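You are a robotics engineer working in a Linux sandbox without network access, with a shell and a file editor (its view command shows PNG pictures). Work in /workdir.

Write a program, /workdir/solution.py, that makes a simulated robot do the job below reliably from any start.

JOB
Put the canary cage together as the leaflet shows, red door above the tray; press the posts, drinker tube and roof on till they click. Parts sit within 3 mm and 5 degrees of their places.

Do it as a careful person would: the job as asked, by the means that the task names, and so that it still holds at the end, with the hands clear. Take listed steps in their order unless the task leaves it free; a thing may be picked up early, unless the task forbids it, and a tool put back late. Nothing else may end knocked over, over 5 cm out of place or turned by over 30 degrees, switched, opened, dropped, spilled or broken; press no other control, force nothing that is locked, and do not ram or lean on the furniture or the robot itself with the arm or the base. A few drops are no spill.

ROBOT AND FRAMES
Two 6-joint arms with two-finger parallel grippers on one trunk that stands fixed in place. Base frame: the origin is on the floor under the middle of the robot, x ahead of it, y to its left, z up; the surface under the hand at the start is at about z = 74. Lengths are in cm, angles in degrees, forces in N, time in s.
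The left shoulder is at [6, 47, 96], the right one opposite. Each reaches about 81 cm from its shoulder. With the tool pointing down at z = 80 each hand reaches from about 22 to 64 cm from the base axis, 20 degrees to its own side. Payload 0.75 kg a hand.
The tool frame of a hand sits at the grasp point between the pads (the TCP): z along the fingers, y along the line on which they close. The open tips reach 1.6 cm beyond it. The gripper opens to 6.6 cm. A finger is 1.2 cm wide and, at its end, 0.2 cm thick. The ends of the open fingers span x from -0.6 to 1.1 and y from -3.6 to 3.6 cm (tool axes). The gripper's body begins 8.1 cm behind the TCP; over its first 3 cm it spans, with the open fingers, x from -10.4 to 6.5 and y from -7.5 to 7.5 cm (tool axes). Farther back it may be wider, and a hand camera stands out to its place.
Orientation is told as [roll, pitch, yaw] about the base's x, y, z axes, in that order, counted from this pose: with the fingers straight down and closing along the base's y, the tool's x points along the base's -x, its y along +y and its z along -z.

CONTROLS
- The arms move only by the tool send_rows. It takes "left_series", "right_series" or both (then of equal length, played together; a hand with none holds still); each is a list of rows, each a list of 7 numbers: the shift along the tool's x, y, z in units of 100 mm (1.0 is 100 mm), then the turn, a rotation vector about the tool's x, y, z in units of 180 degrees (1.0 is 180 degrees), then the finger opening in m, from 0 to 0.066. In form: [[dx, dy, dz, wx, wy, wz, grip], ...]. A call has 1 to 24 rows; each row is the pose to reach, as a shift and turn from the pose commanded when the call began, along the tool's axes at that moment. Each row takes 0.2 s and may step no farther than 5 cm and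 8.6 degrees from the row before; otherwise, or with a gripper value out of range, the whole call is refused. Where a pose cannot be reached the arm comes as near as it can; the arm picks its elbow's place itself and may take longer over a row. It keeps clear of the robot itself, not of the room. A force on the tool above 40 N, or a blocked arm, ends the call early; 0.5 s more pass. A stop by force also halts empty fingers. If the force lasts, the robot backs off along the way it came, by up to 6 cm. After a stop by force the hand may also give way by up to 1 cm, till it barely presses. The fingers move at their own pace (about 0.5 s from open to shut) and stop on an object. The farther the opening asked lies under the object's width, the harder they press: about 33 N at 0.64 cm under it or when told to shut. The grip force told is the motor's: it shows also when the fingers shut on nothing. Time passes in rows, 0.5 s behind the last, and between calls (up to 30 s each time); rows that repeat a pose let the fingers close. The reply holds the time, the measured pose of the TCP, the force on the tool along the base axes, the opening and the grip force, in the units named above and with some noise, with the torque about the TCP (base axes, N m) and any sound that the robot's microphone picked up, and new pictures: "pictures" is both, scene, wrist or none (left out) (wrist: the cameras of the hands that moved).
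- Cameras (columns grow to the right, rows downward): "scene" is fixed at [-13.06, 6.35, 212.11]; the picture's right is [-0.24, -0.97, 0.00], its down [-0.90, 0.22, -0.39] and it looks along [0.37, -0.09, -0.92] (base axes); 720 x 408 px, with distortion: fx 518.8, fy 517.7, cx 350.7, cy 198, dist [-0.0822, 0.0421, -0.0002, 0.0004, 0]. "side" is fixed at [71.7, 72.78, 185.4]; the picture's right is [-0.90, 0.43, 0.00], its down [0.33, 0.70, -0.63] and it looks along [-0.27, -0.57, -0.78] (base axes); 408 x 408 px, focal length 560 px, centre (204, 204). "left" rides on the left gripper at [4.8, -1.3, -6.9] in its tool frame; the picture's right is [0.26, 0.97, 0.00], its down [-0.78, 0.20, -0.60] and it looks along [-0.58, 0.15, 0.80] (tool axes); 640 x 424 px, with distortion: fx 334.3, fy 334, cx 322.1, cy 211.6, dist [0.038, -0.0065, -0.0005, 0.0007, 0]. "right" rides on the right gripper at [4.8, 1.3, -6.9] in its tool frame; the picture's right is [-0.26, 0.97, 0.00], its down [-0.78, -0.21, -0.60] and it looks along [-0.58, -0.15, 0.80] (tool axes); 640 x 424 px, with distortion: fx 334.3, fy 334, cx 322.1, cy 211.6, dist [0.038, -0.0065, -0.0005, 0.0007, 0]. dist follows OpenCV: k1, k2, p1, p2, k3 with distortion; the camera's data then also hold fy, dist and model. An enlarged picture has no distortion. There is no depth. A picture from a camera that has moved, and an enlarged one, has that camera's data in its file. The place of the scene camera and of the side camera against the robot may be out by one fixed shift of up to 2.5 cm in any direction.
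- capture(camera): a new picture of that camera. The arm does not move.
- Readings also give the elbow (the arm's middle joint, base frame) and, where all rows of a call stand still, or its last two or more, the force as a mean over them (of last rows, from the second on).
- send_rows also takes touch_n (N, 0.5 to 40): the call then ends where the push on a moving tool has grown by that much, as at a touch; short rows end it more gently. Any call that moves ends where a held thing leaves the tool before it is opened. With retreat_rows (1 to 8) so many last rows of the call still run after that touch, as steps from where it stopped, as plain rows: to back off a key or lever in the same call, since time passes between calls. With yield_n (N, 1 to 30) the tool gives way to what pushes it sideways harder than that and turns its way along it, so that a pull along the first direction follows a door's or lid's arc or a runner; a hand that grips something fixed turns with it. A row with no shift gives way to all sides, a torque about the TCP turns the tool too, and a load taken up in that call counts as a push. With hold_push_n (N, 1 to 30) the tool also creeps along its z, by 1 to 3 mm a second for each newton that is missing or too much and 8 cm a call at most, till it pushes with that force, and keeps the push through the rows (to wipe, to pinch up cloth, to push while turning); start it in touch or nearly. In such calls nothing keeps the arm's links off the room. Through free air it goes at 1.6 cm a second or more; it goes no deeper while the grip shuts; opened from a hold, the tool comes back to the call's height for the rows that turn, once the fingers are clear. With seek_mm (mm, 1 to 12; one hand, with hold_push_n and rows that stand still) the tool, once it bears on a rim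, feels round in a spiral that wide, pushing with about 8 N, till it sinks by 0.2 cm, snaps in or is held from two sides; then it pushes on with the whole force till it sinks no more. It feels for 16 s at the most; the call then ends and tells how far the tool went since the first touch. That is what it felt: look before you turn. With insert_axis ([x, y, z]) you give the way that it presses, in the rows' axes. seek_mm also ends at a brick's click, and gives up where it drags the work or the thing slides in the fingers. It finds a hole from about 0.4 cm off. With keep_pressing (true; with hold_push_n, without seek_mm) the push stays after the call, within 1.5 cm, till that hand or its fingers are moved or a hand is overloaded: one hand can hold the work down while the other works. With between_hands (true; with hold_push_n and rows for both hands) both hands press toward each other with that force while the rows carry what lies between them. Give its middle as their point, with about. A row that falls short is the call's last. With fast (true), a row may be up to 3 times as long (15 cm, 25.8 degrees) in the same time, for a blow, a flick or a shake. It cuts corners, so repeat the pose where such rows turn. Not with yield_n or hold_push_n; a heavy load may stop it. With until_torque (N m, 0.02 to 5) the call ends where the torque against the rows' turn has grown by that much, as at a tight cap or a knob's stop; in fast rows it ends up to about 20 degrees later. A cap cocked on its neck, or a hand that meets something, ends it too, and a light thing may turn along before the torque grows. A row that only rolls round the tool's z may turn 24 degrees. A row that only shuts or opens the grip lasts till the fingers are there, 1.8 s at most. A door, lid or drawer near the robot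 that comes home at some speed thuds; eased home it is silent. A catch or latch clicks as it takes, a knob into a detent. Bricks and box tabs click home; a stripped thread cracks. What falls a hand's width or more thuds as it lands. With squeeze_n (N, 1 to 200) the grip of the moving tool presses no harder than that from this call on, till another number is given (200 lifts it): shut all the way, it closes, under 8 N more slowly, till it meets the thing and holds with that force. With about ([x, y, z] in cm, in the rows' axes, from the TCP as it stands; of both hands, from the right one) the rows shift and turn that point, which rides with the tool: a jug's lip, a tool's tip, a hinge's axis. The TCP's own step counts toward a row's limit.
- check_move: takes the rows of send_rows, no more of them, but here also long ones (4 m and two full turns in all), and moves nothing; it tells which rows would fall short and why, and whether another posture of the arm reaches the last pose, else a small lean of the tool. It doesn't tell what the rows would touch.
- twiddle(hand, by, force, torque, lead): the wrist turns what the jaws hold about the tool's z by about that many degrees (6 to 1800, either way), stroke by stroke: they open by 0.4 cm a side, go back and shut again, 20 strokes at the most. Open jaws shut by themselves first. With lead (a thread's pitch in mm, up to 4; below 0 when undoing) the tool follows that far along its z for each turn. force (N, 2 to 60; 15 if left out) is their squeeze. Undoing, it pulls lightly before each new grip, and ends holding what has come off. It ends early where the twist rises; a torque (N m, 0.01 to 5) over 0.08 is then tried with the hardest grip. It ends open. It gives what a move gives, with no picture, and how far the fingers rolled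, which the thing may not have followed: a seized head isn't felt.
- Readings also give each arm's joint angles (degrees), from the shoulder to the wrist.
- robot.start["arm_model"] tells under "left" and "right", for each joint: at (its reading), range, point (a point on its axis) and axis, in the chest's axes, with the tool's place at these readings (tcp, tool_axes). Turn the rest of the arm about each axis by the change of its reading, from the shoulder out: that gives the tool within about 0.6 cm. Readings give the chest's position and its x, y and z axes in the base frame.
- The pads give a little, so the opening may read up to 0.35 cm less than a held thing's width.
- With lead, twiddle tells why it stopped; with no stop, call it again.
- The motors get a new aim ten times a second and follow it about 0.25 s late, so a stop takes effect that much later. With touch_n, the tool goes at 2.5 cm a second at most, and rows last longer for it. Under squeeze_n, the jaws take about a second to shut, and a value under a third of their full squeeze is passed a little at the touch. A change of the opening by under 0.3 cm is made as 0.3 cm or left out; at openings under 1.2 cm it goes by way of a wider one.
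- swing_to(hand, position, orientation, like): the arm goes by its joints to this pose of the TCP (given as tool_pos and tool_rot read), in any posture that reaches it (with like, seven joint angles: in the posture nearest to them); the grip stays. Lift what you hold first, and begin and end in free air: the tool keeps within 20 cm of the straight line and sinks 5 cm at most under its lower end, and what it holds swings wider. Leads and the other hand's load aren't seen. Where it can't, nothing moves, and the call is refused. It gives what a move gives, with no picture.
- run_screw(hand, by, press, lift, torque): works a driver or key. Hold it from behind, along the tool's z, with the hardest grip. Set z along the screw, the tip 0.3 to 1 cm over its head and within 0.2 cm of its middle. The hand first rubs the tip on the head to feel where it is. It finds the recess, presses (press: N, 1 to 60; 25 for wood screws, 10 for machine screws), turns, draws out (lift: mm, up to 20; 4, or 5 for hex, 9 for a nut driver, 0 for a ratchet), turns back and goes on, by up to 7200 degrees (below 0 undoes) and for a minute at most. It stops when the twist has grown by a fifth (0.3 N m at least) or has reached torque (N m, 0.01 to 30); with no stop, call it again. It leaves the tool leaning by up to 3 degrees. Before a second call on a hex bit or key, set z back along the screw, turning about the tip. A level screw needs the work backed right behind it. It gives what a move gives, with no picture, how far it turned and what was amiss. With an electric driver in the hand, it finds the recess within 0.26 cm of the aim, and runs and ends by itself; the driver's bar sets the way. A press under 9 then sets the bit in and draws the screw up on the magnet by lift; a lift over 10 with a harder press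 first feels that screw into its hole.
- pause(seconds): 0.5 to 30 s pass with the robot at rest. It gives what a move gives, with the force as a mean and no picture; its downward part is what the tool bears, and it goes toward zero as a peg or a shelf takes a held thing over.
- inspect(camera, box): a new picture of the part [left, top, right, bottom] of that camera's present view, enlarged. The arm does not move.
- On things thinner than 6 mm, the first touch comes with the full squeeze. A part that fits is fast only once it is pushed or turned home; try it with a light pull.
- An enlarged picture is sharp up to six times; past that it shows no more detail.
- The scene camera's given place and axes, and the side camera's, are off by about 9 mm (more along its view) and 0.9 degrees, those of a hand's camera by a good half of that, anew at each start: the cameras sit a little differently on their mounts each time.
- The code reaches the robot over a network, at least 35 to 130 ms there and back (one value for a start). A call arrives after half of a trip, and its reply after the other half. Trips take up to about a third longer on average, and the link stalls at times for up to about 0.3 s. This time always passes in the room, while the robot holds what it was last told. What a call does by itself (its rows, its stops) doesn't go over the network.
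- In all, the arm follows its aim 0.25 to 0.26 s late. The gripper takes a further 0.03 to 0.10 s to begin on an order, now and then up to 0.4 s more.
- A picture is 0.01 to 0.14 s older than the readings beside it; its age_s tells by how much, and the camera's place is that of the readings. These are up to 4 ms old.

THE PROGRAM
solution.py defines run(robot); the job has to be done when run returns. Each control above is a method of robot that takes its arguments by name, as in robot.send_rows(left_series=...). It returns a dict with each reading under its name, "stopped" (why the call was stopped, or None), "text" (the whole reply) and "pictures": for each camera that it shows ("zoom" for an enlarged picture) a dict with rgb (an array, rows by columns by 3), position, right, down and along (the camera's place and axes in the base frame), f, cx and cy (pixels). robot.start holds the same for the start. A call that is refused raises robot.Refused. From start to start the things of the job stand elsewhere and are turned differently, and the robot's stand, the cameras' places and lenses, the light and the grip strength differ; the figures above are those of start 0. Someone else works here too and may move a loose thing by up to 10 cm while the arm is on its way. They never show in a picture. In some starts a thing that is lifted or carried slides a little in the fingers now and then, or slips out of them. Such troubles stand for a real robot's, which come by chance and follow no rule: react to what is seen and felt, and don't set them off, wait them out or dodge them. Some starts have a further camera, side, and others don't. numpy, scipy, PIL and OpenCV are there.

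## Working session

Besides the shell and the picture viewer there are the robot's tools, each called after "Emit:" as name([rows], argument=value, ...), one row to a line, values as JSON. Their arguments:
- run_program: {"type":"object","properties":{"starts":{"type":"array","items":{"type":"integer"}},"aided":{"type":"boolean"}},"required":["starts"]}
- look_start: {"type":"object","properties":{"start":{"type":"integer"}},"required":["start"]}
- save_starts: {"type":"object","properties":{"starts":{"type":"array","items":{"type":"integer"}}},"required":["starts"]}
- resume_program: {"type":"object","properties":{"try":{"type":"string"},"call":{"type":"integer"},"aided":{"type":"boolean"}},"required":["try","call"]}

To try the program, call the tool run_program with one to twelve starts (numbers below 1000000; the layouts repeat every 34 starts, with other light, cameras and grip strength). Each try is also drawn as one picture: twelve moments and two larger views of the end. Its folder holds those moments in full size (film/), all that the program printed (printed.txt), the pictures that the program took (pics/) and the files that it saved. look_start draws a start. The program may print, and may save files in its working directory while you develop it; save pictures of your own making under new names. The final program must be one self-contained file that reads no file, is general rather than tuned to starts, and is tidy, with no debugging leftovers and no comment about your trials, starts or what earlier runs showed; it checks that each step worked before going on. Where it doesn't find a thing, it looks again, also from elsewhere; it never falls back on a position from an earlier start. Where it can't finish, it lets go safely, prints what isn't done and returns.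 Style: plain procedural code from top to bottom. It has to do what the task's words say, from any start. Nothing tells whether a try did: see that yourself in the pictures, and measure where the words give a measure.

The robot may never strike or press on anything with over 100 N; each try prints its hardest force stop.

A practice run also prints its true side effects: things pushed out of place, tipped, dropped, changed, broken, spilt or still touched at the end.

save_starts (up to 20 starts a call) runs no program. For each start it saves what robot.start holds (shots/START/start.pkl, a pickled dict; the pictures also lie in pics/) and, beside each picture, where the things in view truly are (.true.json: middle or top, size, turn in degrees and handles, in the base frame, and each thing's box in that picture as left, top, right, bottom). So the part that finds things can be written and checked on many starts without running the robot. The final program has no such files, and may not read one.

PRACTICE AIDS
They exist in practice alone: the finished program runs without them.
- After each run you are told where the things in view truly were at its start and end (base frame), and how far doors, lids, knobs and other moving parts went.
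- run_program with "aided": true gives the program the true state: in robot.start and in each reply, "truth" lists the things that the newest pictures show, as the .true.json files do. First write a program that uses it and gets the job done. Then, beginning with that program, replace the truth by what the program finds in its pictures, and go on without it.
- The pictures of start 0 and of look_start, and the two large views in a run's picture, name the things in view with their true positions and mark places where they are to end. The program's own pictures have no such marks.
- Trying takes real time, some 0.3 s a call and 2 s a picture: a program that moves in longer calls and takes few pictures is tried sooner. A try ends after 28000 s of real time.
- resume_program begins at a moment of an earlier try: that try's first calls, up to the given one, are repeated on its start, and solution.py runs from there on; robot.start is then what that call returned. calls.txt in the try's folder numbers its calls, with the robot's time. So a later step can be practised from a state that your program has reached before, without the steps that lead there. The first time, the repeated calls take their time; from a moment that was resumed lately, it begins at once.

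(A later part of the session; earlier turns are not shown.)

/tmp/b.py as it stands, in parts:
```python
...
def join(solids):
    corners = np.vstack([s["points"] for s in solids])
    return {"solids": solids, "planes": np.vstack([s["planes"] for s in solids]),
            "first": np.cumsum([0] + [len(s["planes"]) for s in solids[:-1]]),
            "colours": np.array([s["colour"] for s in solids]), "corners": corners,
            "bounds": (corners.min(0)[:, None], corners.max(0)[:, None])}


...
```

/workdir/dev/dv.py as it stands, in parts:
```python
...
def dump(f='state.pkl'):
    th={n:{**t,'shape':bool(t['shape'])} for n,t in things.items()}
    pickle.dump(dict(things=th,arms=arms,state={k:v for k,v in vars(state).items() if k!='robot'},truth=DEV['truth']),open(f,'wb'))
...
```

```bash
cd /workdir/dev; cat > wrapl.py <<'EOF'
import ast,glob,io,tokenize,re
W=120
def split(lines,i):
    src='\n'.join(lines)
    toks=[t for t in tokenize.generate_tokens(io.StringIO(src).readline)]
    stack=[];cands=[]
    for k,t in enumerate(toks):
        if t.start[0]>i+1: break
        here=t.start[0]==i+1
        if here and stack and t.start[1]>len(lines[i])-len(lines[i].lstrip()) and t.type!=tokenize.NL:
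            p=toks[k-1]
            pen=None
            if t.string=='for' : pen=0
            elif t.string in('if',) : pen=0.3
            elif t.string in('else','and','or'): pen=0.6
            elif p.string==',' and t.string not in ')]}': pen=0.5
            elif t.string in '+-&|' and t.type==tokenize.OP and p.end[1]<t.start[1] and toks[k+1].start[1]>t.end[1]: pen=0.9
            if pen is not None and not any(s[1]=='for' and s[2] for s in stack[-1:]) or pen is not None and t.string in('for','if'):
                cands.append((len(stack)+pen,t.start[1],stack[-1][0]+1))
        if t.type==tokenize.OP and t.string in '([{': stack.append([t.start[1],None,False])
        elif t.type==tokenize.OP and t.string in ')]}': stack.pop()
        elif stack and t.string=='for': stack[-1][1:]=['for',True]
        elif stack and t.string=='in' and stack[-1][1]=='for': stack[-1][2]=False
    L=lines[i]
    ok=[(d,-c,c,ind) for d,c,ind in cands if c-1<=W and ind+len(L)-c<=W and c>ind+12 and ind<72]
    if not ok: return None
    d,_,c,ind=min(ok)
    return [L[:c].rstrip(),' '*ind+L[c:]]
for f in sorted(glob.glob('src/[a-z]_*.py')):
    s=open(f).read();lines=s.split('\n');i=0
    while i<len(lines):
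        if len(lines[i])>W and not re.match(r'\s*(log|show)\(',lines[i]):
            r=split(lines,i)
            if r: lines[i:i+1]=r;print('   ',r[0]);print('   ',r[1])
            else: print('LEFT',f,lines[i])
        i+=1
    n='\n'.join(lines)
    assert ast.dump(ast.parse(n))==ast.dump(ast.parse(s))
    open(f,'w').write(n)
EOF
python wrapl.py > /tmp/w.txt; grep -v '^LEFT' /tmp/w.txt | cut -c5-
```

```text
    rim = mirrored([box((8.3, 8.9), (-5.1, 5.1), (0, 0.4),
                        WHITE)]) + mirrored([box((-8.9, 8.9), (4.6, 5.1), (0, 0.4), WHITE)], 1)
    return make_shape([box((-0.6, 0.6), (-5.1, 5.1), (0, 0.4), WHITE),
                       box((-0.28, 0.28), (-1.58, 1.58), (0.4, 2.2), WHITE), *rim],
    nose = solid([(x, 6.8, z) for x in (-8.3, 8.3) for z in (0, 1.5)]
                 + [(x, 7.4, z) for x in (-8.05, 8.05) for z in (0.15, 1.35)], WHITE)
    return [box((-0.4, 0.4), (-0.4, 0.4), (0, 14.1), GREEN),
            rod([(14.1, 0.35), (15.05, 0.35), (15.2, 0.2)], GREEN, sides=12),
    wedge = taper([(0, (0.25 - half, half - 0.25), (-0.06, 0.06)), (0.4, (-half, half), (-0.2, 0.2)),
                   (1, (-half, half), (-0.2, 0.2))], WHITE)
    return [wedge, box((-half, half), (-0.2, 0.2), (12.7, 13.9), WHITE),
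            *mirrored([box((half - 0.8, half), (-0.2, 0.2), (1, 12.7), WHITE)])]
    spans = [((-half, left), (1, 12.7)), ((right, half), (1, 12.7)), ((-half, half), (1, sill)),
             ((-half, half), (top, 12.7))]
    return make_shape([*panel_frame(9.5), *cradles(), *door, *window(6.18, 8.18, 4.5, 8.2)],
                      unseen=wires(8.7, 6.18, 8.18, 4.5, 8.2))
              box((-0.7, 0.7), (3.56, 3.8), (2.4, 3.4), BLUE),
              *mirrored([box((0.46, 0.7), (1.6, 3.8), (2.4, 3.4), BLUE)])]
    return make_shape([rod([(0, 1.5), (3.4, 1.5)], BLUE, sides=24),
                       rod([(3.4, 1.05), (4.05, 1.05), (4.2, 0.9)], BLUE, sides=20),
                       box((-2.2, 2.2), (0.95, 1.2), (0, 4), YELLOW),
                       *mirrored([box((1.95, 2.2), (-2, 1.2), (0, 4), YELLOW)]),
    rim = mirrored([box((9.2, 11.2), (-7.2, 7.2), (0, 0.6),
                        GREEN)]) + mirrored([box((-11.2, 11.2), (5.4, 7.2), (0, 0.6), GREEN)], 1)
    "panel rack": {"end panel 1": shift(-7.2, -4.85, 0.6) @ turn("x", 2),
                   "end panel 2": shift(7.2, -4.85, 0.6) @ turn("x", 2),
    tints[YELLOW] = np.maximum(ramp(blue + 2.2 * red, -0.15, -0.45) * ramp(red, 0.36, 0.26),
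                               ramp(blue + 3.3 * red, -0.1, -0.4))
    faded[GREEN] = np.maximum(tints[GREEN],
                              0.6 * ramp(red, -0.03, -0.1) * ramp(blue, 0.03, -0.02) * ramp(light, 130, 180))
    clear = (reach[0] > slack) & (reach[1:] > 1 - np.where(colour[1:] == own, 1.3,
                                                           0.6) / point[:, 2]).all(0) & (colour[1:] == own).any(0)
    sides = zip(marks["same"].T, tints_beside(pic["faded"], marks["own"], line),
                tints_beside(pic["tints"], marks["own"], line))
        suit *= np.where(same[:, None], np.minimum(0.02 + 1.4 * faded, 1),
                         1 - 0.8 * clear * (marks["own"] != WOOD)[:, None])
        maps[colour, level] = cv2.GaussianBlur(pic["tints"][PINE if colour == WOOD else colour], (0, 0),
                                               2 ** (level / 2))
        draws = np.vstack([draws[best],
                           np.repeat(draws[best], 45, 0) + size * state.random.normal(size=(45 * len(best), 6))])
    fingers = [taper([(z, (0.14 - half, 0.14 + half), (s * width / 2, s * (width / 2 + thick)))
                      for z, half, thick in levels], BLACK)
                                np.arccos(np.clip(along[..., 2], -1, 1)), np.arctan2(along[..., 1], -along[..., 0])],
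                               -1))
        told = np.delete(reply[hand + "_joint angles"], 2) * np.where([1, 0, 0, 1, 0, 1], -1
                                                                      if hand == "left" else 1, 1)
                      "flex slot": new_slot(np.diag(FLEX ** 2)), "aim": None, "grip": 6.6, "holds": None, "needs": [],
                      "trail": []}
    if needs and arms[other]["holds"] is None and clearance(other, joints_now(other),
                                                            {"points": np.vstack(needs)}) < 2.5:
    bodies = [(thing["shape"], pose_of(name))
              for name, thing in things.items() if thing["shape"] and name not in without]
        return name, spread((0.05, 0.8, 0.05),
                            0.2) if name == "tray" else spread(0.25, 15 / radius_of(things[name]["shape"]))
    return name, spread((0.7, 0.7, 0.02), (0.1, 0.1, 50 / radius_of(things[name]["shape"])),
                        frame(pose_of(name)[:3, :3].T))
            options = sorted([(effort(now, q) + 0.15 * far, k, q)
                              for k, (q, far) in enumerate(options) if q is not None])
            clear = next(((cost, q) for cost, _, q in options[:6] if clearance(hand, q, room, load=load_of(hand)) > 3),
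                         None)
            place = (pose_of(camera + " camera")
                     if q is None else tool_at(camera, q) @ things[camera + " camera"]["pose"])[:3, 3]
LOOK_ALIKES = {"post rack": [shift(y=5), shift(y=-5)], "feeder": [FLIPS["feeder"]],
               "tray": [shift(y=2) @ turn("z", 180)]}
    turns = {"tube": [sides[0], upright, sides[1]], "cuttlebone": [upright, sides[0]], "post": sides[:1],
             "feeder": [upright, *sides],
    parts = [moved(post_solids() if rack == "post rack" else SHAPES[kind_of(name)]["solids"], RACKED[rack][name])
             for name in names]
    hidden = cv2.dilate(np.kron((met >= 0) & ((met != WOOD) | (colour == PINE)), np.ones((2, 2), "u1")),
                        np.ones((3, 3)))
    rest, inside = (cv2.resize(mask, (2 * half + 1,) * 2, interpolation=cv2.INTER_AREA).astype("f4") / 255
                    for mask in masks)
    for i, j, (k, rest) in itertools.product(range(0, PLAN.shape[0], side), range(0, PLAN.shape[1], side),
                                             enumerate(rests)):
            score = np.where(zone[top:bottom, left:right], np.minimum(inside, around) * 0.6 + (inside + around) * 0.2,
                             -1)
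        if counts[k] < 5 and all(gap(pose, other)[0] > 6 or near is not None and gap(pose, other)[1] > 35
                                 for other in best):
    return max([best] + [fitted(best[1] @ way) for way in LOOK_ALIKES.get(kind_of(name), ())],
               key=lambda fit: fit[0])[1:]
        slack = {"panel rack": ((1.2, 0.05, 0.1), (3, 0.5, 0.3)), "post rack": (0.1, 2),
                 "perch rack": ((0.1, 1.2, 0.1), 1)}[rack]
    return [pose for k, pose in enumerate(poses)
            if all(gap(pose, other)[0] + gap(pose, other)[1] / 5 > 3 for other in poses[:k])][:5]
    cells = np.vstack([cells, *(cells_of(apply(pose_of(name), things[name]["shape"]["corners"]))
                                for name in loose(things))])
        left = [np.trace(cov_after(hand, ["base"], focus, 12, q)[slot, slot]) * (1 + 0.05 * effort(joints_now(hand), q))
                for q in views]
        "perch": [[shift(z=9.5) @ turn("z", a), shift(z=3.5) @ turn("z", a), shift(z=2.5), shift(z=0.4)]
                  for a in (-32, 32)],
        "cuttlebone": [[shift(0, 2.5, 10.5) @ LEANING, shift(0, 1, 3.5) @ LEANING, shift(z=3) @ LEANING,
                        shift(z=0.9) @ LEANING]],
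        "foot": [[shift(0, -3.5, 1.5), shift(z=1.5), shift()]],
        "feeder": [[shift(0, -2.3, 1.7), shift(z=1.7), shift()]],
        return sum([pinches((x, 6.3 * s, 4.2), 0, 2.2, 30, 0.2 * abs(x), backs=(0.7,)) for s in (-1, 1)
                    for x in (-5, 0, 5)]
            + sum([pinches((0, y, 0), 90, 1.8, 15, 4, turn("z", yaw) @ turn("x", 90), (1.1,)) for y in (4, 8)
                   for yaw in range(0, 360, 90)], [])
        top = [pinches((x, 0, 13.3), 0, 0.4, 75, 0.35 * abs(x) + 0.3, backs=(-0.6, 0.3))
               for x in np.linspace(2 - half, half - 2, 5)]
        sides = [pinches((-z * s, 0, half - 0.4), 0, 0.4, 60, 8, turn("y", 90 * s), (0.3,)) for s in (-1, 1)
                 for z in (4, 8, 11.5)]
        return sum(top + sides + [pinches((x, -z, 1), 90, width, 45, 8, turn("x", -90), (1.05,))
                                  for x, z, width in knobs], [])
        return sum([pinches((0, y, 0), 90, 1.2, 60, 0.3 * abs(y), turn("y", roll)) for y in (-2, 0, 2)
                    for roll in range(-30, 31, 15)], []) \
        return sum([pinches((0, 0, z), 90, 3.1, 105, 0.2 * z) + pinches((0, 0, z), 0, 1, 105, 0.2 * z)
                    for z in (0.5, 1.8)], []) \
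            + sum([pinches((0, 0, 0), 90, 3.1, 0, 4, shift(z=-1.2) @ turn("x", side), (1.27,)) for side in (-90, 90)],
                  [])
        return sum([pinches((0, 0, 2), yaw, 3, 90, abs(yaw - 90) / 30, backs=(0.5, 1.05)) for yaw in range(0, 180, 10)],
                   []) \
        return sum([pinches((0, -0.4, z), 90, 4.4, 90, 0.1 * z) for z in (2, 3)],
                   []) + pinches((0, -1.87, 3.3), 0, 0.25, 60, 1) \
    return {**room_for(hand, without, alone=True), "fine": np.asfortranarray(fine[norm(fine - spot, axis=1) < 34]),
            "known": {},
    near, free = (tree.query(spots)[0] - size
                  for tree in (room_for(None, family_of(name), alone=True)["tree"], cKDTree(state.keep_free)))
        leans = [turn("x", a) for a in (-30, 0, 30)] + [turn("y", a)
                                                        for a in (-45, 45)] + [turn("x", 90), turn("y", 90)]
        poses = [max([rest @ twin for rest in rests for twin in twins_of(kind)],
                     key=lambda pose: pose[2, :3] @ now[2, :3])]
    return np.array([shift(*spot) @ turn("z", yaw) @ pose for spot in spots for yaw in range(0, 360, 20)
                     for pose in poses]).reshape(-1, 4, 4)
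    news = {hand: some_of(every if routes is None
                          else [(cost, *hold[1:]) for cost, hold, _ in seatings(hand, name, routes, every, 90)], 75)
            options += [(total[s, k], s, giver, i[k], taker, j[k]) for s in range(len(stops))
                        for k in np.argsort(total[s])[:2]]
    opening = next((w for w in (width + 2.2, width + 1.7) if w < 6.6 and way_cost(hand, [pose @ grasp], w, room) < 1),
                   width + 1.2)
    opening = next((w for w in (arm["span"] + 1.6, arm["span"] + 1.1) if way_cost(hand, [pose_of(hand)], w, room) < 1),
                   arm["span"] + 0.7)
    put_thing(name, None, shift(*(pose_of(name) - pose)[:2, 3]) @ pose,
              spread((0.4, 0.4, 0.04), (0.15, 0.15, 3), inv(rest)))
ROOM_FOR = {"grille": FLOOR_PLAN,
            "tray": np.vstack([FLOOR_PLAN, surface_points([box((-9, 9), (-24.5, -7.4), (0, 1), GREEN)], 1.5)])}
    return cKDTree(np.vstack([apply(pose_of(kin), things[kin]["shape"]["cloud"])
                              for kin in family_of(name) if things[kin]["shape"]])[:, :2])
        if pose is not now and floor.get(name, 9) < 1.5 or any(near[other] < 1.5
                                                               for other in clouds if other not in (name, *small)):
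    poses = [shift(*spot) @ turn("z", np.degrees(np.arctan2(*(spot - SHOULDER[hand])[1::-1])) - 90) @ rest
             for spot in spots]
    rack, floor = things["panel rack"], np.vstack([apply(pose, SHAPES["panel rack"]["cloud"])
                                                   for pose in rack_along(pivot, angle)])
    follow(hand, list(np.linspace(*solve_joints(hand, way[:2] @ tool), 3)[1:])
           + list(solve_joints(hand, way[2:] @ tool)), False)
    measure(["panel rack", *left_in("panel rack")], "base", [centre_of(name), centre_of("panel rack")], 17, 0.25,
            [hand])
    for pivot, angle in [(0, 0)] + [(s * pivot, s * angle) for angle in range(8, 45, 6) for pivot in (10, 7, 14)
                                    for s in (1, -1)]:
        "clip panel": ([(-9.5, 0, 0), (9.5, 0, 0)], (1, 1, 0.3), 0.1),
        "door panel": ([(-9.5, 0, 0), (9.5, 0, 0)], (1, 1, 0.3), 0.1),
        "end panel": ([(-5.5, 0, 0), (5.5, 0, 0)], (1, 1, 0.3), 0.1),
        "perch": ([(0, -5.6, 0), (0, 5.6, 0)], (0.6, 1, 0.4), 0.1),
SEATING = {"grille": lay_grille, "tray": start_tray, "post": set_post, "clip panel": slide_panel,
           "door panel": slide_panel,
           "end panel": slide_panel, "perch": lower_into_cage, "cuttlebone": lower_into_cage, "foot": hang,
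           "feeder": hang,
```

```bash
grep '^LEFT' /tmp/w.txt | cut -c10-
```

```text
d_arm.py     across, side, along = c * ahead - s * pose[..., 2, :3], cw * pose[..., 1, :3] - sw * pose[..., 0, :3], s * ahead + c * pose[..., 2, :3]
f_motion.py     """Short paths from a posture into freer air: along a line of the tool, then lifting the arm, or back along a trail."""
g_look.py     """Counts what a picture says for and against the way round that a thing is thought to be, and turns it if need be."""
h_survey.py     """One camera's pictures laid on the table's plane: how well each cell suits a thing of a colour, and its surround."""
h_survey.py     zone = (PLAN[..., 0] > 10) & (PLAN[..., 0] < 72) if near is None else norm(PLAN[..., :2] - near[:2], axis=2) < within
h_survey.py     For each of its colours and some blurs (cm), a map shows thin lines of that colour that no known thing accounts for."""
h_survey.py     """Notes how far each cell lies inside the table's edge, and points over whatever else stands at its back and sides."""
i_plan.py         return pinches((0, -6.45, 1), 90, 2.4, 75) + sum([pinches((8.15 * s, y, 0.8), 90, 0.3, 60, 1 - 0.2 * y, backs=(1.1,)) for s in (-1, 1) for y in (-1.5, 0.5)], []) \
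i_plan.py     """What is in the way of an arm that moves a part, with closely set points near spot. The other arm will make room."""
i_plan.py     table = way_strain(hand, routes[:, None] @ np.array([hold[1] for hold in holds])[:, None]) + [hold[0] for hold in holds]
i_plan.py     """The best stop between a hold that a hand can get and one that suits the routes; without routes, any of a choice will do."""
i_plan.py         return [hold for hold in some if apply(stops[0] @ hold[1], hand_shape(round(hold[2] + 1.2, 1))["corners"])[:, 2].min() > TABLE + TIGHT]
i_plan.py     """How a part gets along one of the routes: straight away, or, if that costs too much, by way of a stop for a new grasp."""
k_sites.py         cost = 0 if pose is now else 2 + gap(now, pose)[0] / 20 + gap(now, pose)[1] / 200 + abs(wrap(yaw_of(pose) + 90)) / 200
```

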